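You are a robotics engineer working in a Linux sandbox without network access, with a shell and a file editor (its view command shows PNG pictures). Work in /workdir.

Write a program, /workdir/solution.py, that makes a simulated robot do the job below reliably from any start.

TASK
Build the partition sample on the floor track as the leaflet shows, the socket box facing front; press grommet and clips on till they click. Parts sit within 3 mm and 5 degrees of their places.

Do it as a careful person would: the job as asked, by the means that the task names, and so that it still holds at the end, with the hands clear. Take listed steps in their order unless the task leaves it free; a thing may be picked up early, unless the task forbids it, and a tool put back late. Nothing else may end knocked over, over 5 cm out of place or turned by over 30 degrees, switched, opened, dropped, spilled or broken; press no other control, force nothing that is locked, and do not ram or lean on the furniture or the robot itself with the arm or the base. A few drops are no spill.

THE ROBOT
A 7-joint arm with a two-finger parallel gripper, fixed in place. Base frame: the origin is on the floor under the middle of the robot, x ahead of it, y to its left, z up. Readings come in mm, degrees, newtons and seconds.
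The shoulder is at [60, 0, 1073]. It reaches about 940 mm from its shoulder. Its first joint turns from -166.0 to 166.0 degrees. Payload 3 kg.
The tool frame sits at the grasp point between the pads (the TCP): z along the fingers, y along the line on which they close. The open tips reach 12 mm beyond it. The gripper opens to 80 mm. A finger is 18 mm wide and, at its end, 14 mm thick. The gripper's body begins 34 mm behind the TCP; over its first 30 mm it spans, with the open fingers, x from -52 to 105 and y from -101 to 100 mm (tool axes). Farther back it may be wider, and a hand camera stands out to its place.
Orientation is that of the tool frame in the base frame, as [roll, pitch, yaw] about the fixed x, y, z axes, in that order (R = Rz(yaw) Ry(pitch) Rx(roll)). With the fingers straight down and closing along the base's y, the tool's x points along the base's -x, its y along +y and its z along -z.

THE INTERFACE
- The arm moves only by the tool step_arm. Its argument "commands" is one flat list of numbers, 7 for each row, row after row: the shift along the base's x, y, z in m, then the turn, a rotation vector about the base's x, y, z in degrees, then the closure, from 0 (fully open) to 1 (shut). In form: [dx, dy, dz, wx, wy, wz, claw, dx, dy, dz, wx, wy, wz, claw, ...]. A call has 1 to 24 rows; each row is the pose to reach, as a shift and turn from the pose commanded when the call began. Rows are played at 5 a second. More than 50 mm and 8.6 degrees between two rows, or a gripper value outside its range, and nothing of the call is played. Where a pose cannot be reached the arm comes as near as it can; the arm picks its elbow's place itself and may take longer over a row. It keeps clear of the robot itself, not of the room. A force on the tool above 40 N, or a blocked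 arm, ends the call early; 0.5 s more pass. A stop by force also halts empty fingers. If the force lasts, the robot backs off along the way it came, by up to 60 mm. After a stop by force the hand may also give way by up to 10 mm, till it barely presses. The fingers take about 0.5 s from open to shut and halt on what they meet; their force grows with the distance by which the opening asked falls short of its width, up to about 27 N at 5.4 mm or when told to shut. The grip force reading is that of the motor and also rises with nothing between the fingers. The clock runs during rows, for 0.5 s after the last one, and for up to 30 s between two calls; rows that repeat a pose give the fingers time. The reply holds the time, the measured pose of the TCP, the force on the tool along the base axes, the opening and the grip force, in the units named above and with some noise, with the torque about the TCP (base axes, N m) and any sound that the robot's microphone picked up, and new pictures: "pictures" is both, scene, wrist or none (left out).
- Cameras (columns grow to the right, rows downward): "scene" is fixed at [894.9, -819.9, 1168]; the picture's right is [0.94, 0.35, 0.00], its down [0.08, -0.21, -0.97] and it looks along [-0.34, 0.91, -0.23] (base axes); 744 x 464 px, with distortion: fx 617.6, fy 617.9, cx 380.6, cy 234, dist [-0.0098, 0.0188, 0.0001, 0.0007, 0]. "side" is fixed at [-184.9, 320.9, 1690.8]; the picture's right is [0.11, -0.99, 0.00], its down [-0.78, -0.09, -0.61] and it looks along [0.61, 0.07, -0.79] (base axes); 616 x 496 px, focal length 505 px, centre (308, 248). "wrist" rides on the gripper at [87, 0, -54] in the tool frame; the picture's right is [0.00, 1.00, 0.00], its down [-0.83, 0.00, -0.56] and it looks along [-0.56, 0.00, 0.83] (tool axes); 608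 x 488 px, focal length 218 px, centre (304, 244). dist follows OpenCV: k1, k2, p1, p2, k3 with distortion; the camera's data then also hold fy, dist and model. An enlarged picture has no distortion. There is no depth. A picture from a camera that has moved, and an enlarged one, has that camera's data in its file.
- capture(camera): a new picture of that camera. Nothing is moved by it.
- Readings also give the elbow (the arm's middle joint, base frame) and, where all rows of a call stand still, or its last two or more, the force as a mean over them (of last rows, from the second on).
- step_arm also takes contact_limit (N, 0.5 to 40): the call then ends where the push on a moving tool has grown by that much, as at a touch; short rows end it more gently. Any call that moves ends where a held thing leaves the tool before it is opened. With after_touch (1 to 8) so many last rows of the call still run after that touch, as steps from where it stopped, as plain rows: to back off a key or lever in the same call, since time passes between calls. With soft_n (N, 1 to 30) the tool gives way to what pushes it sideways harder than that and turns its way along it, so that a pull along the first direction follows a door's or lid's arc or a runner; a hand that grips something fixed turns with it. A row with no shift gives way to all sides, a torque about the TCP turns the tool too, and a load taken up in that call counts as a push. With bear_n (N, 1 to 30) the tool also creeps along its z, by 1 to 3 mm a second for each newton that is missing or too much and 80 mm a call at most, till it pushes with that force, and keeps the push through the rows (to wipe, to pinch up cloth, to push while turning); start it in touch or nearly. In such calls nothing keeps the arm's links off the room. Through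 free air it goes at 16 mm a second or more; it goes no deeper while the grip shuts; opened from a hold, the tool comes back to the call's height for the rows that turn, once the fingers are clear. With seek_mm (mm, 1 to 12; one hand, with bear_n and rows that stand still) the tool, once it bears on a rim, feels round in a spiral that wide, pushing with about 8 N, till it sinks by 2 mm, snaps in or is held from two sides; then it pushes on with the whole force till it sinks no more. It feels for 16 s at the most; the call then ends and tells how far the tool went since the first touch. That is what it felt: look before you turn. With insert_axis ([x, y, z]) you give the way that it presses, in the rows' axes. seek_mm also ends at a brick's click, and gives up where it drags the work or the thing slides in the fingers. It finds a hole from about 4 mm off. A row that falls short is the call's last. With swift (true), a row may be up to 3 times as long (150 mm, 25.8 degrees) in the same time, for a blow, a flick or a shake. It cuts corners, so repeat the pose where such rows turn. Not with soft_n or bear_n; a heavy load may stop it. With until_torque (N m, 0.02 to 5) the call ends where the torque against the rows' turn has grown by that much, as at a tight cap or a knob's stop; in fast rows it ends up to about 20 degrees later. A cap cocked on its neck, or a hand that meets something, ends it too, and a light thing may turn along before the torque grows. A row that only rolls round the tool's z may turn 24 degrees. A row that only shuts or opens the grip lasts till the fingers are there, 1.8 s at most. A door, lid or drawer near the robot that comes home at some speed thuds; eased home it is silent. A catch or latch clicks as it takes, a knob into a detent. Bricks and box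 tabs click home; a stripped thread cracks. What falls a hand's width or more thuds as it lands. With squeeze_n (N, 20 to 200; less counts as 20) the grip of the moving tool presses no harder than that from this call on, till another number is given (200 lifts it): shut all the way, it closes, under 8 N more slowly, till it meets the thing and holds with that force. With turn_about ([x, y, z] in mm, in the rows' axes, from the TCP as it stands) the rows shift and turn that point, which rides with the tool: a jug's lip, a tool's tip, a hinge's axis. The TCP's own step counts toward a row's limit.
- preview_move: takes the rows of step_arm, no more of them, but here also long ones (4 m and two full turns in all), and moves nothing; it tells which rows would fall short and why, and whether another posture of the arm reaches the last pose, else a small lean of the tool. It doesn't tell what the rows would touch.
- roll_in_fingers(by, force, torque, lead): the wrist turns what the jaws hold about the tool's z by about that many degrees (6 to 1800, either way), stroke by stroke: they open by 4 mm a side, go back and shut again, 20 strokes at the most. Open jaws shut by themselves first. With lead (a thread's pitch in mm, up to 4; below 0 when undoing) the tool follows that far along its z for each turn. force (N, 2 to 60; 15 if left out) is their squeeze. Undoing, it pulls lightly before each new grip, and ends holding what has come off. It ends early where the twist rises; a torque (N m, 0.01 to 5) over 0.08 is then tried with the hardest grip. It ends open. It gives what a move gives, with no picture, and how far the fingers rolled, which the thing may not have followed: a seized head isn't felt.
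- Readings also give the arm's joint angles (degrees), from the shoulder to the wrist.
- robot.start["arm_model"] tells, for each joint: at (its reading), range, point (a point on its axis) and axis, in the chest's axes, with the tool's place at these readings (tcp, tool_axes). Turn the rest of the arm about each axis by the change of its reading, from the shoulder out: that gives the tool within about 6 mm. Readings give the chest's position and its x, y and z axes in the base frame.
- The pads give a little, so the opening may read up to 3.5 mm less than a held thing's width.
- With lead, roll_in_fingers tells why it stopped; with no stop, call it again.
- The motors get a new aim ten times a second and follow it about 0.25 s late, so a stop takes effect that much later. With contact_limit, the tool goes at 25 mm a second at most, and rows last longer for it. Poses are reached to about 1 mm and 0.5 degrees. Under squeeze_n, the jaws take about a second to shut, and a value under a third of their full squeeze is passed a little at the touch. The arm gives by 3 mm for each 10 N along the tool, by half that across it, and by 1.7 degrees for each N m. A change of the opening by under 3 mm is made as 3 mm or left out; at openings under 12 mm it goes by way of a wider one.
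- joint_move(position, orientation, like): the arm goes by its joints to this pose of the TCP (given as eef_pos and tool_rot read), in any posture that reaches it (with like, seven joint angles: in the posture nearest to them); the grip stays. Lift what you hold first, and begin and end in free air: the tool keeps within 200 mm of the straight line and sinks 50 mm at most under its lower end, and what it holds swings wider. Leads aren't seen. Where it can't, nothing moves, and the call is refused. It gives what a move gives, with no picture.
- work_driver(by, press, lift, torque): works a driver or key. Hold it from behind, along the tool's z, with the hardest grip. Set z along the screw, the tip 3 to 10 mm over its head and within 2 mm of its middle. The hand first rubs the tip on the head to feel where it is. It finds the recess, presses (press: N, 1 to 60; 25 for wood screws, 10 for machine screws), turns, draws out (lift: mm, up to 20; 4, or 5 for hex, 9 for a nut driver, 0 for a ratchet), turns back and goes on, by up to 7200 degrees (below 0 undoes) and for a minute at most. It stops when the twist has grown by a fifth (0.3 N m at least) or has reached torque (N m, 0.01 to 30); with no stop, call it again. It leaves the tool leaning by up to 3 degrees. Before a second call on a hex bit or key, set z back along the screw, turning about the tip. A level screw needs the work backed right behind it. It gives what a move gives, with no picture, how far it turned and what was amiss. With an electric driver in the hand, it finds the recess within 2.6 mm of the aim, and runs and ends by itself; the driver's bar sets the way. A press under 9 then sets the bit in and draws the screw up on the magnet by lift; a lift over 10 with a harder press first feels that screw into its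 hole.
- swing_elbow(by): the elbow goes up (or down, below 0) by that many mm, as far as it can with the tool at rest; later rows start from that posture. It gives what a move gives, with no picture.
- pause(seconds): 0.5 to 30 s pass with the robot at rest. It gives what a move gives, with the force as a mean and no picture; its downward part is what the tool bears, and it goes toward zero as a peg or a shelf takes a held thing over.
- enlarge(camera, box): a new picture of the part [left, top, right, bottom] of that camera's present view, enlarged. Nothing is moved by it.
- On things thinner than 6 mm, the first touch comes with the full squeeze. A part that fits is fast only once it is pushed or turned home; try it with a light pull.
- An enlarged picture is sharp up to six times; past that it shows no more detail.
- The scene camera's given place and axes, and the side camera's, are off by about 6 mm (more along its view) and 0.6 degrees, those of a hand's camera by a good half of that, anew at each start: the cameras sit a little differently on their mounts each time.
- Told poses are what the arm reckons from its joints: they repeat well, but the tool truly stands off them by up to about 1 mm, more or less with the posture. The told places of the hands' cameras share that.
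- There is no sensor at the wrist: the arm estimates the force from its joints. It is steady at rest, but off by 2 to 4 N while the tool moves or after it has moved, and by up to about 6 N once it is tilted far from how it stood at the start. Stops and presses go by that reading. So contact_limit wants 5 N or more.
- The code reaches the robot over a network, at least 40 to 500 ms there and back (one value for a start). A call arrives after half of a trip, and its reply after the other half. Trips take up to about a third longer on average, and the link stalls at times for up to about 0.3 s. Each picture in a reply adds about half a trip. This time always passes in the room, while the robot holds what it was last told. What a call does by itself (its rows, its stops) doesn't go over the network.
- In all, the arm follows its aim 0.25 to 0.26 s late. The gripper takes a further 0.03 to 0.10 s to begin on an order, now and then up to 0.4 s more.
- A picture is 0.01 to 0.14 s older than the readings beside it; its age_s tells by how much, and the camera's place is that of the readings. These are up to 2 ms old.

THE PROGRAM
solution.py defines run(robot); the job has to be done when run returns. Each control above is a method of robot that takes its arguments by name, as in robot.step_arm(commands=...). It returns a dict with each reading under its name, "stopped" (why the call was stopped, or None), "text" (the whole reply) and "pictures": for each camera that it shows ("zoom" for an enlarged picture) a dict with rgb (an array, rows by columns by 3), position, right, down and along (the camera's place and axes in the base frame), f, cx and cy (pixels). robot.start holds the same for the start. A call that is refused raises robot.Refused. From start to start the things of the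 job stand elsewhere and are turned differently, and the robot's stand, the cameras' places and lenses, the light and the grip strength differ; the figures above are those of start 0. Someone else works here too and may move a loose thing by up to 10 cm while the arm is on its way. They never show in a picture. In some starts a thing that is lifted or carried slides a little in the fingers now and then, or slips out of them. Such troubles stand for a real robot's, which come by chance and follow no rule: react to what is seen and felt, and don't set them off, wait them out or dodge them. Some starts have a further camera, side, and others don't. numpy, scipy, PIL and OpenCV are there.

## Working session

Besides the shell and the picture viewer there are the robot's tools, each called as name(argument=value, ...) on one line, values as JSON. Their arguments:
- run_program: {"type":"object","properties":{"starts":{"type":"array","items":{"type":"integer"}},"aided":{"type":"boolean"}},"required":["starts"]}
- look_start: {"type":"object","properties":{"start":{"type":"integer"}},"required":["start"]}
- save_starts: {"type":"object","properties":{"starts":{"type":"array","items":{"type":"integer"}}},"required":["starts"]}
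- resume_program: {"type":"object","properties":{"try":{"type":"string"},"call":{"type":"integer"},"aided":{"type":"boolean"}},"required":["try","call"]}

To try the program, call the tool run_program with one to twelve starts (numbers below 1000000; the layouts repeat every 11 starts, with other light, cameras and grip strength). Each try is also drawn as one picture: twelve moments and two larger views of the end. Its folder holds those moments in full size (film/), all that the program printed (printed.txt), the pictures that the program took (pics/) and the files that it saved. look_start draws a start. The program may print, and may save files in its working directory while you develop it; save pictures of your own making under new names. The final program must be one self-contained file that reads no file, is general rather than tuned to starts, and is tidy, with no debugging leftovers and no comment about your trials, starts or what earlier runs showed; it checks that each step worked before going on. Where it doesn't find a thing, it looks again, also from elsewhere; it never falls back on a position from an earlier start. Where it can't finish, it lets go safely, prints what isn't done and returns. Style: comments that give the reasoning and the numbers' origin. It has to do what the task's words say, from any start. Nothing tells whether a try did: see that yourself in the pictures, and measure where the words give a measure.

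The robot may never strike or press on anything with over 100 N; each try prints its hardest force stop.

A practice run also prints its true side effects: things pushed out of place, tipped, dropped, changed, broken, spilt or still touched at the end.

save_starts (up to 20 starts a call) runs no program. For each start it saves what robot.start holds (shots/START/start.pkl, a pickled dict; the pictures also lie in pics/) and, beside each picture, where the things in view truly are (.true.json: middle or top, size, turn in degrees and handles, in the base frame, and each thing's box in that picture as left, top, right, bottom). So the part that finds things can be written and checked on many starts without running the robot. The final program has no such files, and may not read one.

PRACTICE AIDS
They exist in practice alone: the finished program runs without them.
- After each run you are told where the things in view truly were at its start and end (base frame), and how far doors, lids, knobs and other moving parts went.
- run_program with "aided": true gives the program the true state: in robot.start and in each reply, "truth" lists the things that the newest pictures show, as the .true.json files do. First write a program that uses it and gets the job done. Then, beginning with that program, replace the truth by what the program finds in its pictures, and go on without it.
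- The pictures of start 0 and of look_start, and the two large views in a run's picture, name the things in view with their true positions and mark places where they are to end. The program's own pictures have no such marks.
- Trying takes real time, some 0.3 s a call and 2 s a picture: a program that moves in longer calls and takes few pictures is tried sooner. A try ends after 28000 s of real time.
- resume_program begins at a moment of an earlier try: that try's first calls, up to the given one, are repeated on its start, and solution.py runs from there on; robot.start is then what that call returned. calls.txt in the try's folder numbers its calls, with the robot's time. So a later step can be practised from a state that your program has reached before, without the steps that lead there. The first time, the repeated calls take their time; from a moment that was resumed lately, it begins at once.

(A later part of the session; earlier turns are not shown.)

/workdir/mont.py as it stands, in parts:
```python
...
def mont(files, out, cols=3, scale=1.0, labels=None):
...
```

```bash
cd /workdir; cat src/d_view.py src/z_dev.py
```

```text
# ---------------------------------------------------------------------------
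# Seeing: a shape's edges are laid over the pictures and moved till they match.
# ---------------------------------------------------------------------------


class Mount:
    """How the hand camera truly sits against its told pose: a shift and a rotation vector."""

    def __init__(self):
        self.six = np.zeros(6)
        self.spread = np.r_[[4.0] * 3, [np.radians(0.4)] * 3]     # from the data sheet


class View:
    """One picture with its camera. tool and width are the hand's, if the camera rides on it."""

    def __init__(self, picture, mount=None, tool=None, width=None):
        self.rgb = np.ascontiguousarray(picture['rgb'])
        self.f, self.centre = picture['f'], np.array([picture['cx'], picture['cy']])
        self.told = shift(*picture['position'])
        axes = np.array([picture[k] for k in ('right', 'down', 'along')]).T
        self.told[:3, :3] = Rotation.from_matrix(axes).as_matrix()
        self.mount, self.tool, self.width = mount, tool, width
        self.hand = [] if tool is None else hand_at(tool, width)[:2]

    def image(self):
        """The logarithm makes an edge in shadow count like one in the light."""
        return np.log(self.rgb.astype(np.float32) + 25)

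    def grain(self):
        """The picture's noise, as the typical slope left after smoothing."""
        slope = np.diff(cv2.GaussianBlur(self.image, (0, 0), 1.2), axis=1)
        return float(np.median(np.linalg.norm(slope, axis=2)))

    @property
    def camera(self):
        return self.told if self.mount is None else self.told @ twist(self.mount.six)

    def project(self, points):
        """Pixel places (0, 0 is the middle of the first pixel) and depths."""
        local = apply(inv(self.camera), points)
        depth = local[..., 2]
        return self.centre - 0.5 + self.f * local[..., :2] / np.maximum(depth, 1e-3)[..., None], depth

    def inside(self, pixels, margin=2):
        rows, columns = self.rgb.shape[:2]
        return ((pixels >= margin) & (pixels <= (columns - 1 - margin, rows - 1 - margin))).all(-1)

    def rays(self, pixels):
        local = np.c_[(pixels - self.centre + 0.5) / self.f, np.ones(len(pixels))]
        return local @ self.camera[:3, :3].T

    def hidden(self, points, things, grow):
        """Which points have one of these things between them and the camera."""
        eye = self.camera[:3, 3]
        out = np.zeros(len(points), bool)
        rays = unit(points - eye)
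        for thing in things:
            pose = thing.pose_in(self)
            to = apply(pose, thing.shape.middle) - eye
            near = (np.linalg.norm(np.cross(rays, to), axis=1) < thing.shape.radius + abs(grow)) & ~out
            if near.any():
                back = inv(pose)
                out[near] = thing.shape.cut(apply(back, eye), apply(back, points[near]), grow) < 1
        return out


def read(image, pixels):
    """The picture's values at these places (rows by columns by 2), interpolated."""
    pixels = pixels.astype(np.float32)
    return cv2.remap(image, pixels[..., 0], pixels[..., 1], cv2.INTER_LINEAR, borderMode=cv2.BORDER_REPLICATE)


class Trace:
    """The picture's edges that lie within reach (mm) of a thing's own edges, looked for across them."""

    PEAKS = 5

    def __init__(self, thing, view, others, reach):
        self.thing, self.view = thing, view
        pose = thing.pose_in(view)
        local, along, line = thing.shape.edges(apply(inv(pose), view.camera[:3, 3]))
        points = apply(pose, local)
        pixels, depth = view.project(points)
        tangent = view.project(apply(pose, local + along))[0] - pixels
        scale = view.f / np.maximum(depth, 1)
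        # An edge that points at the camera has no direction in the picture.
        keep = (depth > 20) & view.inside(pixels, 4) & (np.linalg.norm(tangent, axis=1) > 0.2 * scale)
        keep[keep] = ~view.hidden(points[keep], [thing], -0.12)
        keep[keep] = ~view.hidden(points[keep], [o for o in others if o is not thing], -0.3)
        keep[keep] = ~view.hidden(points[keep], view.hand, 1.5)
        self.local, self.line, self.pixels, self.scale = local[keep], line[keep], pixels[keep], scale[keep]
        self.count = int(keep.sum())
        if not self.count:
            return
        tangent = unit(tangent[keep])
        self.normal = tangent[:, ::-1] * (-1, 1)
        half = int(np.clip(reach * np.median(self.scale), 2, 40)) + 3
        across = np.arange(-half, half + 1.0)
        profile = np.mean([read(view.image, (self.pixels + step * tangent)[:, None]
                                + across[:, None] * self.normal[:, None]) for step in range(-3, 4)], axis=0)
        slope = np.linalg.norm(ndimage.gaussian_filter1d(profile, 0.9, axis=1, order=1), axis=2)
        left, mid, right = slope[:, :-2], slope[:, 1:-1], slope[:, 2:]
        floor = max(0.008, 2.2 * view.grain)
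        strength = np.where((mid > left) & (mid >= right) & (mid > floor), mid, 0)
        place = across[1:-1] + 0.5 * (left - right) / np.minimum(left - 2 * mid + right, -1e-9)
        best = np.argsort(-strength, axis=1)[:, :self.PEAKS]
        strength = np.take_along_axis(strength, best, 1)
        self.offsets = np.take_along_axis(place, best, 1)
        self.trust = strength ** 2 / (strength ** 2 + (2 * floor) ** 2)

    def match(self, slack):
        """For each point: the miss (mm) to the likeliest edge, its weight, and the point in the camera's frame."""
        view = self.view
        seen = apply(inv(view.camera) @ self.thing.pose_in(view), self.local)
        pixels = view.centre - 0.5 + view.f * seen[:, :2] / seen[:, 2:]
        misses = (self.offsets - ((pixels - self.pixels) * self.normal).sum(1)[:, None]) / self.scale[:, None]
        slack = np.maximum(slack, 0.8 / self.scale)[:, None]
        weights = self.trust * np.exp(-0.5 * np.minimum((misses / slack) ** 2, 60))
        best = weights.argmax(1)[:, None]
        return np.take_along_axis(misses, best, 1)[:, 0], np.take_along_axis(weights, best, 1)[:, 0], seen

    def slopes(self, seen):
        """How a shift of each point, in the camera's frame, moves it across its edge."""
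        return np.c_[self.normal, -(self.normal * seen[:, :2]).sum(1) / seen[:, 2]]


def agreement(thing, views, others=(), slack=0.5):
    """The share of a thing's visible edges that the pictures bear out, and how many points were judged."""
    traces = [t for t in (Trace(thing, v, others, 2 * slack) for v in views) if t.count]
    count = sum(t.count for t in traces)
    return sum(t.match(slack)[1].sum() for t in traces) / max(count, 1), count


def fit(jobs, views, others=(), slacks=(2.0, 1.0, 0.5, 0.25), mount=None, wobble=0.0):
    """Moves things till their edges lie on those in the pictures.

    jobs: (thing, frame, spread): the thing may shift along and turn about the axes of frame
    (given in the thing's own), by about spread (three mm, three degrees).
    With mount, the camera's seat is fitted too; wobble (mm) lets each view stand off its told place.
    Returns the covariance of all unknowns."""
    spread = [np.r_[s[:3], np.radians(s[3:])] for _, _, s in jobs]
    spread = np.concatenate(spread + [mount.spread if mount else np.zeros(6), np.full(3 * len(views), wobble)])
    stiffness = 1 / np.maximum(spread, 1e-7) ** 2
    state = np.zeros(len(spread))
    seat = 6 * len(jobs)
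    if mount:
        state[seat:seat + 6] = mount.six
    told = [v.told.copy() for v in views]
    normal = np.diag(stiffness)
    for slack in slacks:
        traces = [(j, k, Trace(job[0], v, others, 2.5 * slack))
                  for j, job in enumerate(jobs) for k, v in enumerate(views)]
        for _ in range(4):
            normal, pull = np.diag(stiffness), -stiffness * state
            for j, k, trace in traces:
                if not trace.count:
                    continue
                thing, axes, _ = jobs[j]
                miss, weight, seen = trace.match(slack)
                slope = trace.slopes(seen)
                camera = trace.view.camera
                own = slope @ (inv(camera) @ thing.pose_in(trace.view) @ axes)[:3, :3]
                rows = np.c_[own, np.cross(apply(inv(axes), trace.local), own),
                             -slope, -np.cross(seen, slope), -(slope @ camera[:3, :3].T) * (not thing.held)]
                index = np.r_[6 * j + np.arange(6), seat + np.arange(6), seat + 6 + 3 * k + np.arange(3)]
                # Neighbouring points share their errors: about 15 mm of edge make one measurement.
                weight = weight * thing.shape.spacing / 15 / np.maximum(0.5 * slack, 0.4 / trace.scale) ** 2
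                normal[np.ix_(index, index)] += rows.T @ (rows * weight[:, None])
                pull[index] += rows.T @ (weight * miss)
            step = np.linalg.solve(normal, pull)
            state += step
            for j, (thing, axes, _) in enumerate(jobs):
                thing.pose = thing.pose @ axes @ twist(step[6 * j:6 * j + 6]) @ inv(axes)
            if mount:
                mount.six = state[seat:seat + 6].copy()
            for k, view in enumerate(views):
                view.told = shift(*state[seat + 6 + 3 * k:][:3]) @ told[k]
    for view, pose in zip(views, told):
        view.told = pose
    return np.linalg.inv(normal)


import pickle, time  # DEV
KNOWN = {'text', 'time_s', 'eef_pos', 'tool_rot', 'wrist_force', 'ft_torque', 'width', 'grasp_force', 'joint angles', 'elbow', 'chest position', 'chest axes', 'pictures', 'truth', 'arm_model', "joints allow a turn about the tool's z of"}  # DEV
KEPT = []  # DEV
np.set_printoptions(precision=2, suppress=True, linewidth=170)  # DEV
def trace(*a):  # DEV
    if a[0] != 'reply' or a[1]: print('   #', *a, flush=True)  # DEV
def keep(view, reply):  # DEV
    KEPT.append(1); view.number = len(KEPT)  # DEV
    pic = dict(reply['pictures']['zoom']); pic['rgb'] = cv2.imencode('.png', pic['rgb'])[1]  # DEV
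    with open('views.pkl', 'ab') as f: pickle.dump((pic, view.tool, view.width, view.mount.six.copy() if view.mount else None, reply.get('truth')), f)  # DEV
```

```bash
cd /workdir; cat src/f_arm.py src/g_moves.py
```

```text
# ---------------------------------------------------------------------------
# The arm: its geometry, and the calls that move it.
# ---------------------------------------------------------------------------


def pointing_down(yaw, lean=0.0):
    """A tool whose camera looks toward yaw; lean above 0 lifts the camera and steepens its view."""
    return turn('z', yaw) @ np.diag([-1.0, 1, -1, 1]) @ turn('y', lean)


class Chain:
    """The joints as the robot describes them; all methods work on many postures at once."""

    def __init__(self, start):
        model = start['arm_model']
        chest = shift(*start['chest position'])
        chest[:3, :3] = np.array(start['chest axes']).T
        self.at = np.array(model['at'])
        self.points = apply(chest, model['point'])
        self.axes = unit(np.array(model['axis']) @ chest[:3, :3].T)
        self.tool = shift(*model['tcp'])
        self.tool[:3, :3] = Rotation.from_matrix(np.array(model['tool_axes']).T).as_matrix()
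        self.tool = chest @ self.tool
        self.shoulder = self.points[0]
        # The robot picks its own elbow, so leave it room at every stop. The arm is fully
        # stretched with the fourth joint at 27 degrees.
        self.low, self.high = (np.array(model['range']) + (9, -9)).T
        self.low[3] = 36

    def forward(self, joints):
        """The tool's poses, and the joints' points and axes."""
        n = len(joints)
        pose = np.tile(np.eye(4), (n, 1, 1))
        points, axes = np.zeros((n, 7, 3)), np.zeros((n, 7, 3))
        for i, angle in enumerate(np.radians(joints - self.at).T):
            points[:, i] = pose[:, :3, :3] @ self.points[i] + pose[:, :3, 3]
            axes[:, i] = pose[:, :3, :3] @ self.axes[i]
            cross = np.cross(np.eye(3), self.axes[i])
            step = np.tile(np.eye(4), (n, 1, 1))
            step[:, :3, :3] += np.sin(angle)[:, None, None] * cross + (1 - np.cos(angle))[:, None, None] * (cross @ cross)
            step[:, :3, 3] = self.points[i] - step[:, :3, :3] @ self.points[i]
            pose = pose @ step
        return pose @ self.tool, points, axes

    def solve(self, goals, near=None):
        """Postures with the elbow up for these tool poses, and which of them are reached."""
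        goals = np.array(goals)
        if near is None:
            wrist = goals[:, :3, 3] - 200 * goals[:, :3, 2] - self.shoulder
            azimuth = heading(wrist.T)
            roll = (azimuth - heading(goals[:, :3, 1].T) + 90 + 225) % 360 - 225
            joints = np.tile([0.0, 15, 0, 105, 0, 60, 0], (len(goals), 1))
            joints[:, 0], joints[:, 6] = azimuth, roll
        else:
            joints = np.array(np.broadcast_to(near, (len(goals), 7)), float)
        for step in range(45):
            joints = np.clip(joints, self.low, self.high)
            poses, points, axes = self.forward(joints)
            # A radian of turn counts like 300 mm of way.
            error = np.c_[goals[:, :3, 3] - poses[:, :3, 3], 300 * Rotation.from_matrix(
                goals[:, :3, :3] @ poses[:, :3, :3].transpose(0, 2, 1)).as_rotvec()]
            slopes = np.concatenate([np.cross(axes, poses[:, None, :3, 3] - points), 300 * axes], 2)
            ease = np.zeros_like(joints)
            if step < 30:
                ease[:, 2] = -0.3 * joints[:, 2]
                ease += 0.3 * (np.clip(joints, self.low + 15, self.high - 15) - joints)
            ease = np.radians(ease)
            rest = error - np.einsum('nj,njk->nk', ease, slopes)
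            share = np.linalg.solve(slopes.transpose(0, 2, 1) @ slopes + 100 * np.eye(6), rest[..., None])
            change = np.degrees(ease + (slopes @ share)[..., 0])
            joints = joints + change / np.maximum(1, np.abs(change).max(1, keepdims=True) / 25)
        return np.clip(joints, self.low, self.high), np.linalg.norm(error, axis=1) < 1

    def strain(self, joints):
        """0 for an easy posture, about 1 for each joint at its stop."""
        room = np.minimum(joints - self.low, self.high - joints)
        return (np.clip(1 - room / 25, 0, 1) ** 2).sum(-1) + (joints[..., 2] / 60) ** 2 + (joints[..., 4] / 120) ** 2

    def forearm(self, joints):
        """Middles of balls of 75 mm that hold the forearm and the wrist."""
        points = self.forward(np.atleast_2d(joints))[1]
        return np.stack([points[:, 4] + share * (points[:, 3] - points[:, 4]) for share in (0, 0.2, 0.4, 0.7)], 1)


class Arm:
    """Moves are given from the measured pose, so a call that stopped short leaves no error behind."""

    def __init__(self, robot):
        self.robot = robot
        self.chain = Chain(robot.start)
        self.mount = Mount()
        self.opening = 80.0
        self.heard = ''
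        self.note(robot.start)
        self.lens = robot.start['pictures']['wrist']
        self.seat = inv(self.pose) @ View(self.lens).told

    def note(self, reply):
        self.pose = shift(*reply['eef_pos'])
        self.pose[:3, :3] = Rotation.from_euler('xyz', reply['tool_rot'], degrees=True).as_matrix()
        self.joints = np.array(reply['joint angles'])
        self.width, self.squeeze = reply['width'], reply['grasp_force']
        self.force, self.torque = np.array(reply['wrist_force']), np.array(reply['ft_torque'])
        self.stopped = reply['stopped']
        self.text = reply['text']
        trace('reply', {k: v for k, v in reply.items() if k not in KNOWN and v})  # DEV
        return reply

    def follow(self, poses, **options):
        """Plays these tool poses as rows; False if the robot stopped on the way."""
        poses = list(poses)
        while poses:
            rows, start = [], self.pose
            for pose in poses[:24]:
                rows += list((pose[:3, 3] - start[:3, 3]) / 1000)
                rows += list(Rotation.from_matrix(pose[:3, :3] @ start[:3, :3].T).as_rotvec(degrees=True))
                rows.append(1 - self.opening / 80)
            poses = poses[24:]
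            self.note(self.robot.step_arm(commands=[float(v) for v in rows], **options))
            if self.stopped or 'out of reach' in self.text:
                return False
        return True

    def line(self, goal, step=25.0, **options):
        """Goes straight to a pose, by step mm a row."""
        way, angle = apart(self.pose, goal)
        n = int(max(way / step, angle / min(6, step / 2))) + 1
        return self.follow([between(self.pose, goal, (i + 1) / n) for i in range(n)], **options)

    def settle(self, goal, within=0.2):
        """Takes out the last half millimetre that a move leaves."""
        for _ in range(3):
            way, angle = apart(self.pose, goal)
            if (way < within and angle < 0.15) or not self.line(goal):
                break

    def grip(self, opening):
        self.opening = float(np.clip(opening, 0, 80))
        self.follow([self.pose] * 3)

    def rest(self):
        """Lets the arm come to rest and returns the mean force on it."""
        self.note(self.robot.pause(seconds=0.5))
        return self.force

    def imagine(self, tool, width=None):
        """The view that the hand camera would have from a tool pose, without a picture."""
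        camera = tool @ self.seat
        picture = dict(self.lens, position=camera[:3, 3], right=camera[:3, 0], down=camera[:3, 1], along=camera[:3, 2])
        return View(picture, self.mount, tool, self.width if width is None else width)

    def photo(self, points=None):
        """A picture by the hand camera, enlarged to these points or else whole."""
        rows, columns = self.lens['rgb'].shape[:2]
        size = np.array([columns, rows])
        low, span = np.zeros(2), size
        if points is not None:
            pixels = np.clip(self.imagine(self.pose).project(points)[0], 0, size)
            # Enlarging is sharp up to six times; the margin covers the camera's seat.
            span = size * np.clip(((np.ptp(pixels, axis=0) + 14) / size).max(), 1 / 6, 1)
            low = np.clip((pixels.min(0) + pixels.max(0) - span) / 2, 0, size - span)
        reply = self.robot.enlarge(camera='wrist', box=[int(v) for v in np.r_[low, low + span]])
        view = View(reply['pictures']['zoom'], self.mount, self.pose, self.width)
        keep(view, reply)  # DEV
        return view


# ---------------------------------------------------------------------------
# Moving about the bench without touching anything.
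# ---------------------------------------------------------------------------

BENCH = 740.0            # the bench top's height; the fit of the floor track refines it
# The robot's own column, and the mast on the back corner of its stand.
STAND = Thing(Shape([drum(105, (740, 1170), 60, 0), drum(30, (740, 1800), -165, 170)]), np.eye(4))


class Trouble(Exception):
    """A step that didn't work out; the job looks again and goes on from what it sees."""


class Mover:
    """Knows what stands on the bench and takes the hand, and what it holds, round it."""

    def __init__(self, robot):
        self.arm = Arm(robot)
        self.chain = self.arm.chain
        self.bench = BENCH
        self.fixtures = []       # the floor track, the leaflet, the stands
        self.parts = []
        self.held = None

    def things(self, but=()):
        return [t for t in self.fixtures + self.parts if t is not self.held and t not in but]

    def moving(self, tool, width=None):
        """The hand and its load with the tool at this pose."""
        things = hand_at(tool, self.arm.width if width is None else width)
        return things + ([Thing(self.held.shape, tool @ self.held.pose)] if self.held else [])

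    def arm_room(self, joints, things):
        """The gap between the forearm and these things or the bench."""
        balls = self.chain.forearm(joints).reshape(-1, 3)
        gaps = [t.shape.gap(apply(inv(t.pose), balls)).min() for t in things]
        return min(gaps + [balls[:, 2].min() - self.bench]) - 75

    def room(self, poses, joints, enough=25.0):
        """The smallest gap along a way. Loose things may have been moved since they were
        seen, so all that moves should also stay over the tallest of them, a stud."""
        things = self.things()
        least = min(enough, self.arm_room(joints, things))
        for pose in poses:
            moving = self.moving(pose)
            least = min(clearance(moving, things + [STAND], least), max(lowest(moving) - self.bench - 122, 8))
        return least

    def sweep(self, start, end, joints, end_joints):
        """Tool poses along which the joints turn evenly; that way the wrist unwinds as it must."""
        fine = np.linspace(joints, end_joints, 200)
        poses = self.chain.forward(fine)[0]
        # Rows of 32 mm or 7 degrees at most, shorter at both ends so that the load isn't jerked.
        steps = [max(way / 32, angle / 7) for way, angle in map(apart, poses[:-1], poses[1:])]
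        done = np.r_[0, np.cumsum(steps)]
        n = int(done[-1]) + 3
        pace = np.minimum(1, np.minimum(np.arange(1, n + 1), np.arange(n, 0, -1)) / 3)
        shares = np.interp(np.cumsum(pace) / pace.sum() * done[-1], done, np.linspace(0, 1, 200))
        shares[-1] = 1
        joints = joints + np.outer(shares, end_joints - joints)
        # The model is a millimetre off; blend that out so that both ends are exact.
        first, last = inv(poses[0]) @ start, inv(poses[-1]) @ end
        return [pose @ between(first, last, share) for pose, share in zip(self.chain.forward(joints)[0], shares)], joints

    def raised(self, pose, height):
        """A reachable pose at this height over the given one, drawn toward the robot if need be."""
        inward = unit((self.chain.shoulder - pose[:3, 3]) * (1, 1, 0))
        poses = [shift(*inward * way) @ shift(z=max(0, height - pose[2, 3])) @ pose for way in (0, 30, 70, 120, 200, -60)]
        joints, reached = self.chain.solve(poses)
        return [(poses[i], joints[i]) for i in np.flatnonzero(reached)[:1]]

    def travel(self, goal):
        """Takes the tool to a pose in free air by the lowest way that is clear."""
        arm = self.arm
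        joints, reached = self.chain.solve([goal])
        if not reached[0]:
            raise Trouble('a pose is out of reach')
        best = None
        for height in (0, 230, 310, 390, 470):
            stops = [(arm.pose, arm.joints)]
            for pose in (arm.pose, goal) if height else ():
                stops += self.raised(pose, self.bench + height)
            stops.append((goal, joints[0]))
            legs = [self.sweep(a[0], b[0], a[1], b[1]) for a, b in zip(stops, stops[1:])
                    if b[0] is goal or max(apart(a[0], b[0])) > 1]
            poses = [pose for leg in legs for pose in leg[0]]
            postures = np.vstack([leg[1] for leg in legs])
            # Near its ends a way can't be any clearer than they are.
            middle = [i for i, p in enumerate(poses) if min(max(apart(p, arm.pose)), max(apart(p, goal))) > 20] or [-1]
            room = self.room([poses[i] for i in middle], postures[middle])
            if best is None or room > best[0] + 3:
                best = room, poses
            if room >= 20:
                break
        if best[0] < 2:
            raise Trouble('no clear way')
        if not arm.follow(best[1]) or apart(arm.pose, goal)[0] > 5:
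            raise Trouble('the arm stopped on its way: %s' % (arm.stopped or 'out of reach'))
        self.drift = np.abs(arm.joints - joints[0]).max()
        trace('travel', len(best[1]), 'room %.0f' % best[0], arm.joints, 'drift %.0f' % self.drift)  # DEV

    def viewpoints(self, eye, target):
        """Tool poses that put the camera at eye with the target in its free view, the easiest first."""
        arm = self.arm
        poses = []
        for yaw, lean in itertools.product(range(0, 360, 15), (-25, -12, 0, 12, 24, 36)):
            pose = pointing_down(yaw, lean)
            pose = shift(*eye - (pose @ arm.seat)[:3, 3]) @ pose
            x, y, z = apply(inv(pose @ arm.seat), target)
            # The fingers begin 16 degrees below the picture's middle.
            if z > 0 and abs(x) < 0.35 * z and -0.55 * z < y < -0.05 * z:
                poses.append(pose)
        if not poses:
            return []
        joints, reached = self.chain.solve(poses)
        cost = 2 * self.chain.strain(joints) + np.abs(joints - arm.joints).max(1) / 100
        return [(poses[i], joints[i]) for i in np.argsort(cost) if reached[i]]

    def stand_at(self, eye, target):
        """Brings the camera to eye, or as far that way as the arm reaches; False if it can't."""
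        eye, target = np.array(eye, float), np.array(target, float)
        outward = (eye - self.chain.shoulder) * (1, 1, 0)
        easy = unit(outward) * 520 - outward
        for share in (0, 0.25, 0.5, 0.8):
            for pose, joints in self.viewpoints(eye + share * easy, target)[:8]:
                if self.room([pose], joints) >= 20:
                    self.travel(pose)
                    self.arm.rest()
                    return True
        return False
```

```bash
cd /workdir; cat x_survey.py dev.py mont.py; ls runs; cat shots/0/pics/*scene.true.json | head -80
```

```text
def run(robot):
    m=Mover(robot); arm=m.arm
    tr={}
    def addtruth(r):
        for t in r.get('truth') or []: tr[(t['name'],tuple(t['centre']))]=t
    addtruth(robot.start)
    g=[t for t in tr.values() if t['name'].startswith('green')][0]
    B=shift(*g['centre'][:2],740)@turn('z',g['yaw'])@shift(325,-8,0)
    m.fixtures.append(Thing(Shape([block((-140,290),(200,400),(0,270))]),B))
    sc=View(robot.start['pictures']['scene']).camera
    aim=sc[:3,3]+sc[:3,2]*(850-sc[2,3])/sc[2,2]; aim[2]=740
    arm.grip(0)
    out=(aim-m.chain.shoulder)*(1,1,0)
    m.stand_at(np.r_[(m.chain.shoulder+unit(out)*470)[:2],1250],aim); arm.photo()
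    box=apply(B,BASE.corners)
    for e in ((0,-200,270),(-200,0,280),(200,0,280),(0,60,330)):
        print(m.stand_at(apply(B,e),B[:3,3])); arm.photo(box)
    for k,u in enumerate((-450,-270,-90,90,270,450)):
        v=70*(-1)**k
        print(m.stand_at(apply(B,(u,v,430)),apply(B,(u,0,0))))
        arm.photo(apply(B,block((u-220,u+220),(-240,240),[0,100])))
    pickle.dump((B,list(tr.values())),open('truth.pkl','wb'))
import glob,pickle,sys,time
for f in sorted(glob.glob('/workdir/src/*.py')): exec(compile(open(f).read(),f,'exec'))
from mont import mont
np.set_printoptions(precision=2,suppress=True,linewidth=170)
def overlay(view,things,others=(),slack=0.4,k=1,crop=False):
    im=cv2.resize(view.rgb,None,fx=k,fy=k,interpolation=cv2.INTER_CUBIC)
    for th in things:
        t=Trace(th,view,others,1.0)
        if not t.count: continue
        m,w,_=t.match(slack)
        for p,ww in zip(t.pixels,w):
            c=tuple(int(x) for x in ((p+.5)*k-.5)*16)
            cv2.circle(im,c,14,(0,255,0) if ww>.3 else (255,0,0),-1,cv2.LINE_AA,4)
    return im
def oldviews(S,mount):
    out=[]
    for s in S:
        T=np.eye(4);T[:3,:3]=s['R'];T[:3,3]=s['p']
        out.append(View(s['pic'],mount,T,80))
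    return out
def section(views,pose,axis,rng,a,b,k=12,step=2.0):
    """votes for edges parallel to axis, over the cross-section a x b"""
    oth=[i for i in range(3) if i!=axis]
    A,Bv=np.meshgrid(np.arange(a[0],a[1],1/k),np.arange(b[1],b[0],-1/k))
    tot=np.zeros(A.shape);cnt=np.zeros(A.shape)
    for v in views:
        g=cv2.GaussianBlur(v.image,(0,0),.7)
        acc=np.zeros(A.shape+(3,));n=np.zeros(A.shape)
        for t in np.arange(rng[0],rng[1],step):
            L=np.zeros(A.shape+(3,));L[...,axis]=t;L[...,oth[0]]=A;L[...,oth[1]]=Bv
            px,_=v.project(apply(pose,L)); L[...,axis]+=1
            tg=unit(v.project(apply(pose,L))[0]-px); nr=tg[...,::-1]*(-1,1)
            ok=v.inside(px)
            acc+=(read(g,px+.5*nr)-read(g,px-.5*nr))*ok[...,None]; n+=ok
        e=np.linalg.norm(acc,axis=2)/np.maximum(n,1)
        e=e/(e+.04)
        tot+=e*(n>2);cnt+=(n>2)
    im=tot/np.maximum(cnt,1); im=(np.clip(im/im.max(),0,1)**2*255).astype(np.uint8)
    im=cv2.cvtColor(im,cv2.COLOR_GRAY2RGB)
    st=5 if k>=8 else 10
    for x in range(int(np.ceil(a[0]/st))*st,int(a[1]),st):
        px=int((x-a[0])*k); im[::6,px]=(255,0,0); cv2.putText(im,str(x),(px-10,10),0,.35,(255,255,0))
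    for y in range(int(np.floor(b[0]/st)+1)*st,int(b[1]),st):
        py=int((b[1]-y)*k); im[py,::6]=(255,0,0); cv2.putText(im,str(y),(0,py),0,.35,(255,255,0))
    return im
def edge_offsets(thing,views,others=(),slack=.6):
    """per-edge offsets (thing frame) and ring radius changes"""
    tr=[t for t in (Trace(thing,v,others,2.5*slack) for v in views) if t.count]
    M=thing.shape.marks
    for ln in np.unique(M[:,6]):
        mk=M[M[:,6]==ln]; ring=np.ptp(mk[:,3])>.5; c=mk[:,:3].mean(0)
        J=[];r=[];w=[]
        for t in tr:
            m,ww,seen=t.match(slack); s=t.line==ln
            own=(t.slopes(seen)@(inv(t.view.camera)@thing.pose_in(t.view))[:3,:3])[s]
            J.append(np.c_[own,(own*unit(t.local[s]-c)).sum(1)*ring]);r.append(m[s]);w.append(ww[s])
        J=np.vstack(J);r=np.concatenate(r);w=np.concatenate(w)
        if not len(w): print(int(ln),'unseen',c); continue
        ww=w
        for _ in range(6):
            x=np.linalg.solve(J.T@(J*ww[:,None])+.05*np.eye(4),J.T@(ww*r)); e=r-J@x; ww=np.sqrt(w)/(1+(e/.15)**2)
        print(int(ln),'ring' if ring else 'line',c,('r=%.2f'%np.linalg.norm(mk[0,:3]-c)) if ring else 'xyz'[np.abs(mk[0,3:6]).argmax()],'->',c+x[:3],('r=%.2f'%(np.linalg.norm(mk[0,:3]-c)+x[3])) if ring else '','n',len(w),'w %.2f'%w.mean(),'mad %.2f'%np.median(np.abs(e[w>.1])) if (w>.1).any() else '')
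def loadviews(d,mount=None):
    out=[]
    with open(glob.glob(f'/workdir/runs/{d}*/views.pkl')[0],'rb') as f:
        while True:
            try: pic,tool,width,six,truth=pickle.load(f)
            except EOFError: break
            pic['rgb']=cv2.imdecode(pic['rgb'],1)
            m=mount
            if m is None and six is not None: m=Mount(); m.six=six
            v=View(pic,m,tool,width); v.truth=truth; v.number=len(out)+1; out.append(v)
    return out
import sys
from PIL import Image, ImageDraw
def mont(files, out, cols=3, scale=1.0, labels=None):
    ims=[Image.open(f).convert('RGB') if isinstance(f,str) else (f if isinstance(f,Image.Image) else Image.fromarray(f)) for f in files]
    ims=[i.resize((int(i.width*scale),int(i.height*scale)),Image.LANCZOS) for i in ims]
    w=max(i.width for i in ims);h=max(i.height for i in ims)
    rows=(len(ims)+cols-1)//cols
    M=Image.new('RGB',(w*cols,h*rows))
    d=ImageDraw.Draw(M)
    for k,i in enumerate(ims):
        M.paste(i,((k%cols)*w,(k//cols)*h))
        l=labels[k] if labels else (files[k][-30:] if isinstance(files[k],str) else str(k))
        d.text(((k%cols)*w+3,(k//cols)*h+3),str(l),fill=(255,255,0))
    M.save(out)
if __name__=='__main__':
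    mont(sys.argv[4:],sys.argv[1],int(sys.argv[2]),float(sys.argv[3]))
002_start0
003_start0
004_start0
005_start0
006_start0
007_start0
008_start1
{"time_s": 0.0, "things": [{"name": "steel stud", "centre": [417.0, 690.0, 805.0], "size": [35.0, 48.0, 130.0], "yaw": 171.0, "tilt": 0, "foot_top_z": [740.0, 870.0], "box": [405, 207, 425, 260]}, {"name": "steel stud", "centre": [304.0, 725.0, 805.0], "size": [35.0, 48.0, 130.0], "yaw": -120.0, "tilt": 0, "foot_top_z": [740.0, 870.0], "box": [369, 202, 390, 252]}, {"name": "steel stud", "centre": [109.0, 526.0, 805.0], "size": [35.0, 48.0, 130.0], "yaw": -143.0, "tilt": 0, "foot_top_z": [740.0, 870.0], "box": [271, 210, 289, 264]}, {"name": "wool slab", "centre": [785.0, 283.0, 793.0], "size": [73.0, 46.0, 107.0], "yaw": -178.0, "tilt": 0, "foot_top_z": [740.0, 847.0], "box": [516, 270, 563, 336]}, {"name": "blue socket box", "centre": [700.0, 51.0, 782.0], "size": [74.0, 47.0, 85.0], "yaw": 100.0, "tilt": 0, "foot_top_z": [740.0, 825.0], "box": [445, 321, 480, 388]}, {"name": "head track", "centre": [248.0, 383.0, 757.0], "size": [262.0, 53.0, 34.0], "yaw": -51.0, "tilt": 0, "foot_top_z": [740.0, 774.0], "box": [281, 256, 328, 302]}, {"name": "white conduit", "centre": [598.0, 173.0, 793.0], "size": [20.0, 20.0, 90.0], "yaw": -135.0, "tilt": 0, "foot_top_z": [748.0, 838.0], "box": [417, 284, 429, 326]}, {"name": "green plasterboard", "centre": [186.0, 646.0, 815.0], "size": [262.0, 12.0, 134.0], "yaw": -45.0, "tilt": 0, "foot_top_z": [748.0, 882.0], "box": [309, 198, 348, 259]}, {"name": "pink plasterboard", "centre": [231.0, 691.0, 815.0], "size": [262.0, 12.0, 134.0], "yaw": -45.0, "tilt": 0, "foot_top_z": [748.0, 882.0], "box": [331, 192, 371, 256]}, {"name": "black grommet", "centre": [476.0, 179.0, 748.0], "size": [35.0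, 35.0, 16.0], "yaw": 158.0, "tilt": 0, "foot_top_z": [740.0, 756.0], "box": [351, 316, 370, 330]}, {"name": "orange clip", "centre": [380.0, 161.0, 751.0], "size": [22.0, 89.0, 31.0], "yaw": -118.0, "tilt": 90, "foot_top_z": [740.0, 762.0], "box": [290, 305, 330, 332]}, {"name": "orange clip", "centre": [580.0, 382.0, 751.0], "size": [22.0, 89.0, 31.0], "yaw": 36.0, "tilt": 90, "foot_top_z": [740.0, 762.0], "box": [429, 284, 458, 308]}]}
```

View /workdir/start0/pics/000_side.png

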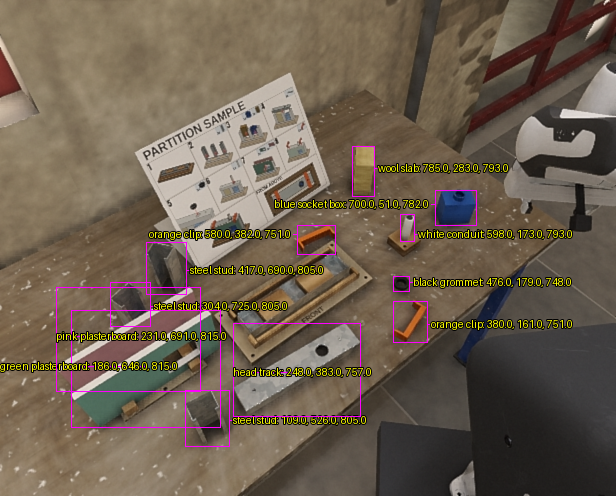

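View /workdir/start0/pics/000_scene.png

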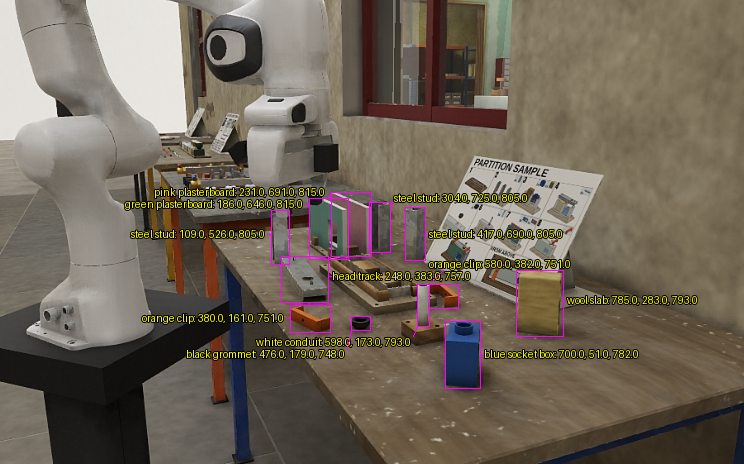

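```bash
cd /workdir; ls v | head -100; ls runs/008_start1 runs/008_start1/pics; cat runs/008_start1/printed.txt
```

```text
a.png
b.png
runs/008_start1:
calls.txt
film
film.png
pics
printed.txt
solution.py
truth.pkl
views.pkl

runs/008_start1/pics:
000_scene.json
000_scene.png
000_side.json
000_side.png
000_wrist.json
000_wrist.png
005_zoom.json
005_zoom.png
009_zoom.json
009_zoom.png
012_zoom.json
012_zoom.png
017_zoom.json
017_zoom.png
021_zoom.json
021_zoom.png
025_zoom.json
025_zoom.png
029_zoom.json
029_zoom.png
033_zoom.json
033_zoom.png
036_zoom.json
036_zoom.png
040_zoom.json
040_zoom.png
044_zoom.json
044_zoom.png
   # reply {'mean force': [0.03, -0.05, 0.03]}
   # travel 10 room 25 [ 53.7 -10.1  10.2 113.1  12.5  82.2  61.6] drift 11
   # reply {'mean force': [0.6, 0.55, 1.19]}
   # travel 12 room 25 [ 53.6  -8.5   6.6 147.7   1.6  29.   -1.3] drift 7
   # reply {'mean force': [1.24, 0.53, 0.59]}
True
   # travel 10 room 25 [ 64.8   9.2  20.3 122.6 -19.1  43.3  67.9] drift 20
   # reply {'mean force': [0.86, 0.36, -0.06]}
True
   # travel 20 room 25 [ 32.8  25.8  30.3 100.6  -0.9  56.3 -89.2] drift 30
   # reply {'mean force': [1.05, 1.53, 1.11]}
True
   # travel 12 room 25 [  39.1    6.3   40.3  125.6  -19.2   43.2 -117.8] drift 40
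   # reply {'mean force': [1.45, 0.42, 0.4]}
True
   # travel 15 room 25 [  52.5    3.8   63.6  109.7   -3.8   68.4 -167.4] drift 64
   # reply {'mean force': [2.39, -0.09, -0.26]}
True
   # travel 12 room 25 [ 105.8  -24.8    5.7  141.2   -9.8   58.9 -109.1] drift 6
   # reply {'mean force': [1.16, 0.22, -0.96]}
True
   # travel 10 room 25 [  94.2   -5.2   -7.   122.7  -10.5   54.1 -132.5] drift 7
   # reply {'mean force': [0.91, 0.19, 0.13]}
True
   # travel 9 room 25 [  84.9  -15.9  -16.2  133.   -17.4   56.2 -117.3] drift 17
   # reply {'mean force': [0.09, -0.46, -1.46]}
True
   # travel 10 room 25 [  76.5   17.7  -22.6  101.5   -5.7   40.8 -149.9] drift 23
   # reply {'mean force': [0.58, -1.58, -0.54]}
True
   # travel 9 room 25 [  62.    35.2  -28.9   70.2    7.5   70.9 -128.3] drift 29
   # reply {'mean force': [1.1, 0.77, 0.35]}
True
```

```bash
cd /workdir; python3 mont.py v/a.png 3 1 runs/008_start1/pics/0{05,09,12,25,29,33,36,40,44}_zoom.png
```

```text
(no output)
```

View /workdir/v/a.png

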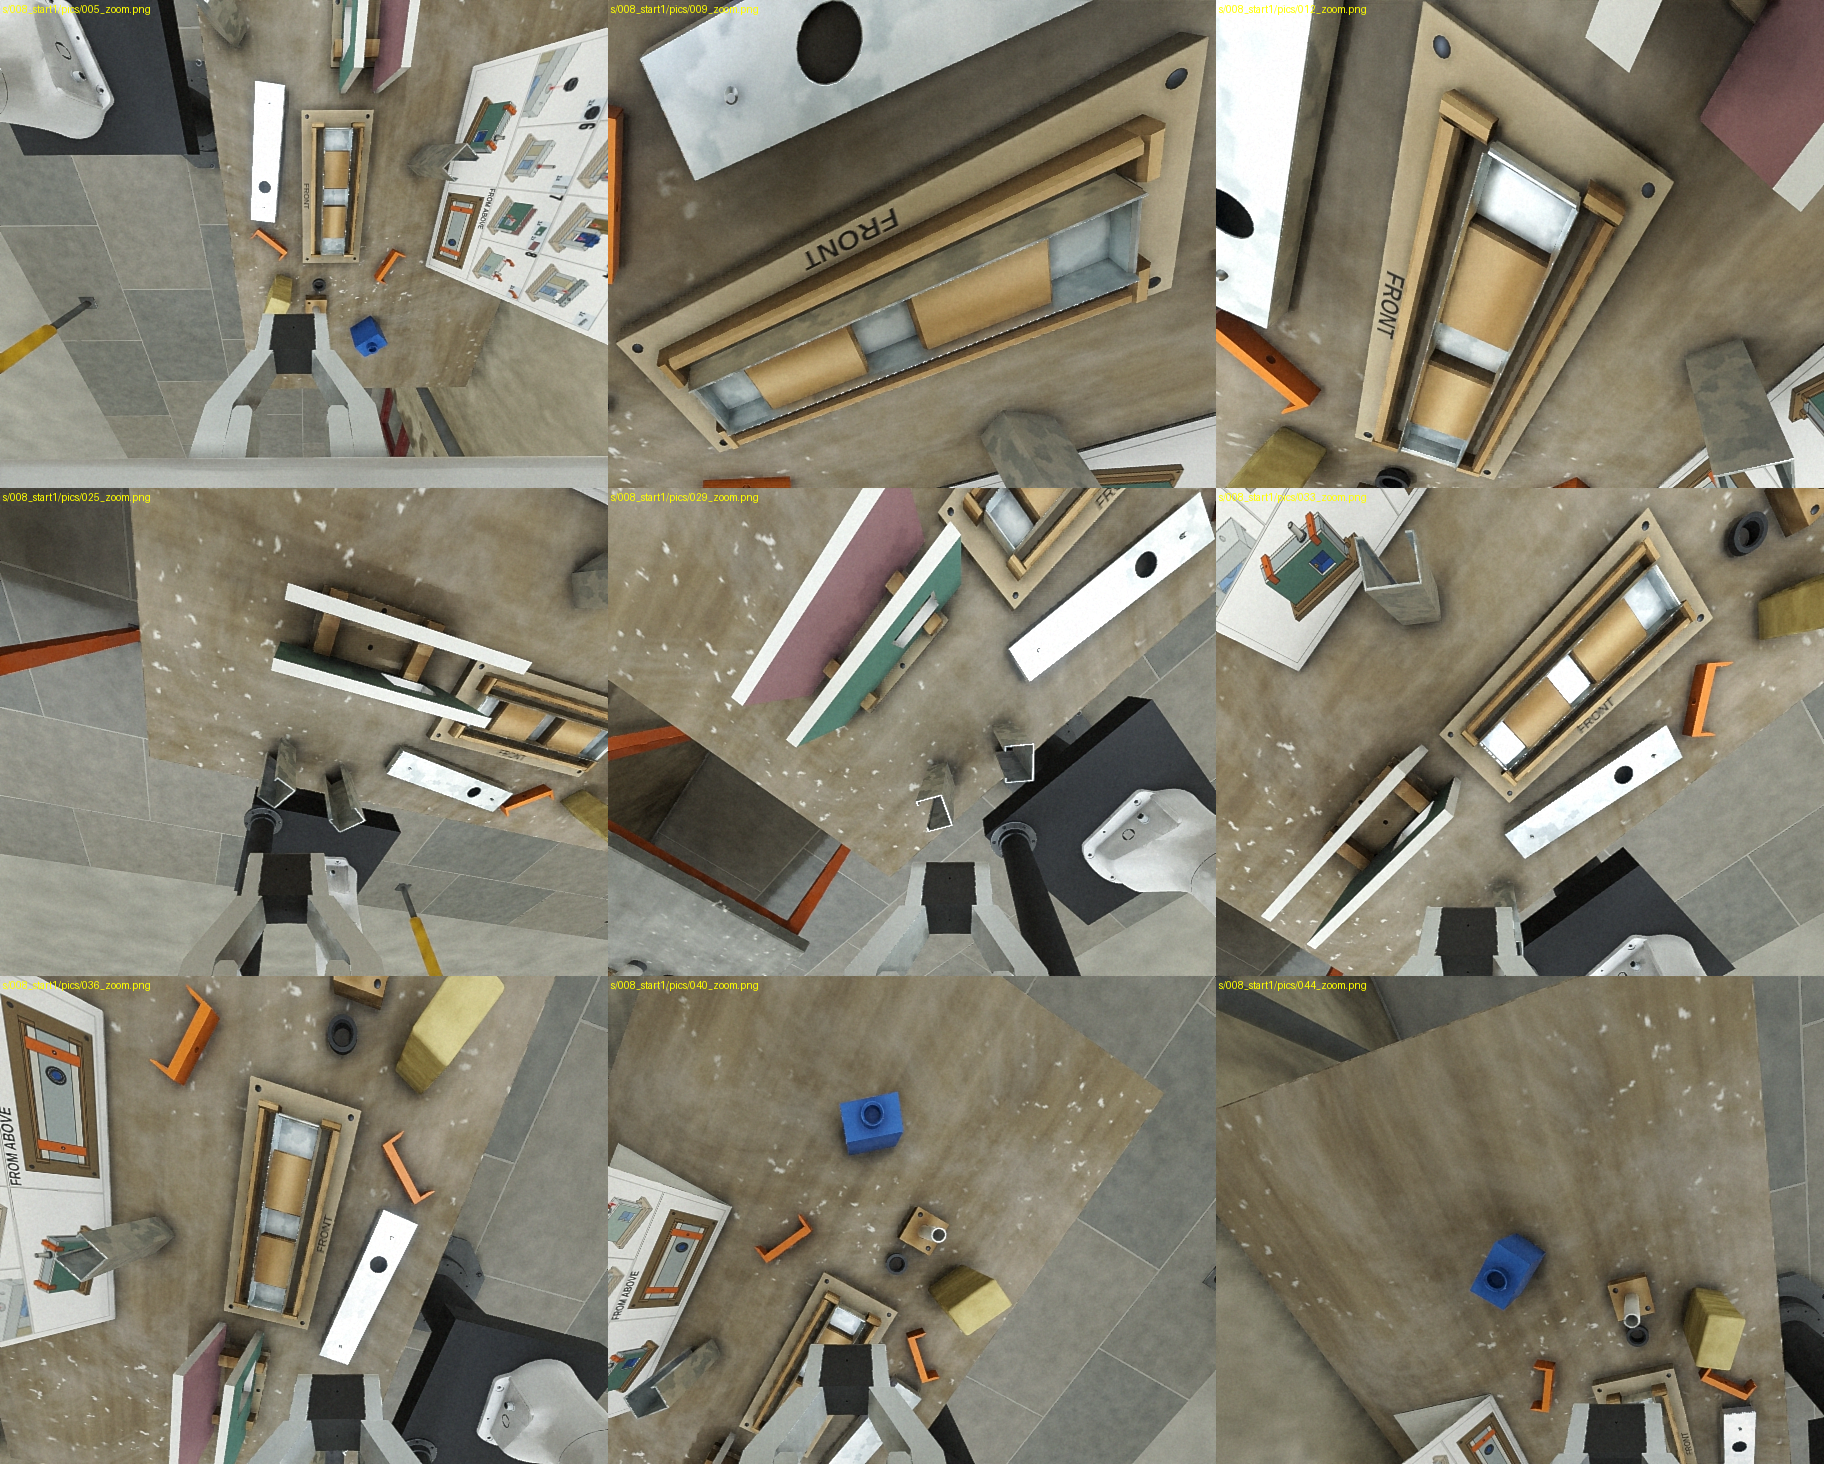

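```bash
cd /workdir; cat > t1.py <<'EOF'
from dev import *
S=pickle.load(open('runs/005_start0/shots.pkl','rb'))
print(len(S),[ (i,s.get('name') or s.get('tag')) for i,s in enumerate(S)], S[0].keys())
mont([s['pic']['rgb'] for s in S],'v/a.png',8,0.4)
EOF
python3 t1.py; python3 -c "
import pickle;s=pickle.load(open('shots/0/start.pkl','rb'));print(s['arm_model']); print(s['text'])"
```

```text
64 [(0, 'base'), (1, 'base'), (2, 'base'), (3, 'base'), (4, 'base'), (5, 'base'), (6, 'base'), (7, 'base'), (8, 'base'), (9, 'base'), (10, 'base'), (11, 'base'), (12, 'base'), (13, 'base'), (14, 'base'), (15, 'base'), (16, 'base'), (17, 'base'), (18, 'base'), (19, 'base'), (20, 'base'), (21, 'base'), (22, 'base'), (23, 'base'), (24, 'base'), (25, 'base'), (26, 'base'), (27, 'base'), (28, 'base'), (29, 'base'), (30, 'base'), (31, 'base'), (32, 'base'), (33, 'base'), (34, 'base'), (35, 'base'), (36, 'base'), (37, 'base'), (38, 'base'), (39, 'base'), (40, 'grommet'), (41, 'grommet'), (42, 'grommet'), (43, 'clip'), (44, 'clip'), (45, 'clip'), (46, 'conduit'), (47, 'conduit'), (48, 'conduit'), (49, 'box'), (50, 'box'), (51, 'box'), (52, 'wool'), (53, 'wool'), (54, 'wool'), (55, 'head'), (56, 'head'), (57, 'head'), (58, 'stud'), (59, 'stud'), (60, 'stud'), (61, 'rack'), (62, 'rack'), (63, 'rack')] dict_keys(['tag', 'pic', 'p', 'R', 'truth'])
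{'at': [-6.05, -16.39, -1.4, 145.07, -0.51, 51.33, -7.09], 'range': [[-164.0, 164.0], [-99.0, 99.0], [-164.0, 164.0], [6.0, 174.0], [-164.0, 164.0], [-33.0, 179.0], [-209.0, 119.0]], 'point': [[60.0, 0.0, 0.0], [60.0, 0.0, 0.0], [-28.7, 9.4, 303.2], [49.8, -0.9, 326.4], [398.4, -45.0, 150.9], [398.4, -45.0, 150.9], [485.7, -55.8, 43.8]], 'axis': [[0.0, 0.0, 1.0], [0.1054, 0.9944, 0.0], [-0.2806, 0.0298, 0.9594], [0.1287, 0.9917, 0.0069], [0.7747, -0.0962, -0.6249], [0.1233, 0.9924, 0.0], [-0.0001, 0.0, -1.0]], 'slides': [False, False, False, False, False, False, False], 'tcp': [485.7, -55.8, -56.2], 'tool_axes': [[-1.0, -0.0001, 0.0001], [-0.0001, 1.0, 0.0], [-0.0001, 0.0, -1.0]]}
time_s: 0.0
eef_pos: [485.5, -55.9, 1016.8]
tool_rot: [180.0, 0.0, 180.0]
wrist_force: [0.0, 0.0, 0.0]
ft_torque: [0.0, 0.0, 0.0]
width: 79.9
grasp_force: 0.0
joint angles: [-6.1, -16.4, -1.4, 145.1, -0.5, 51.3, -7.1]
elbow: [50.3, -1.2, 1399.0]
chest position: [-0.1, 0.0, 1073.0]
chest axes: [[1.0, 0.0, 0.0], [0.0, 1.0, 0.0], [0.0, 0.0, 1.0]]
```

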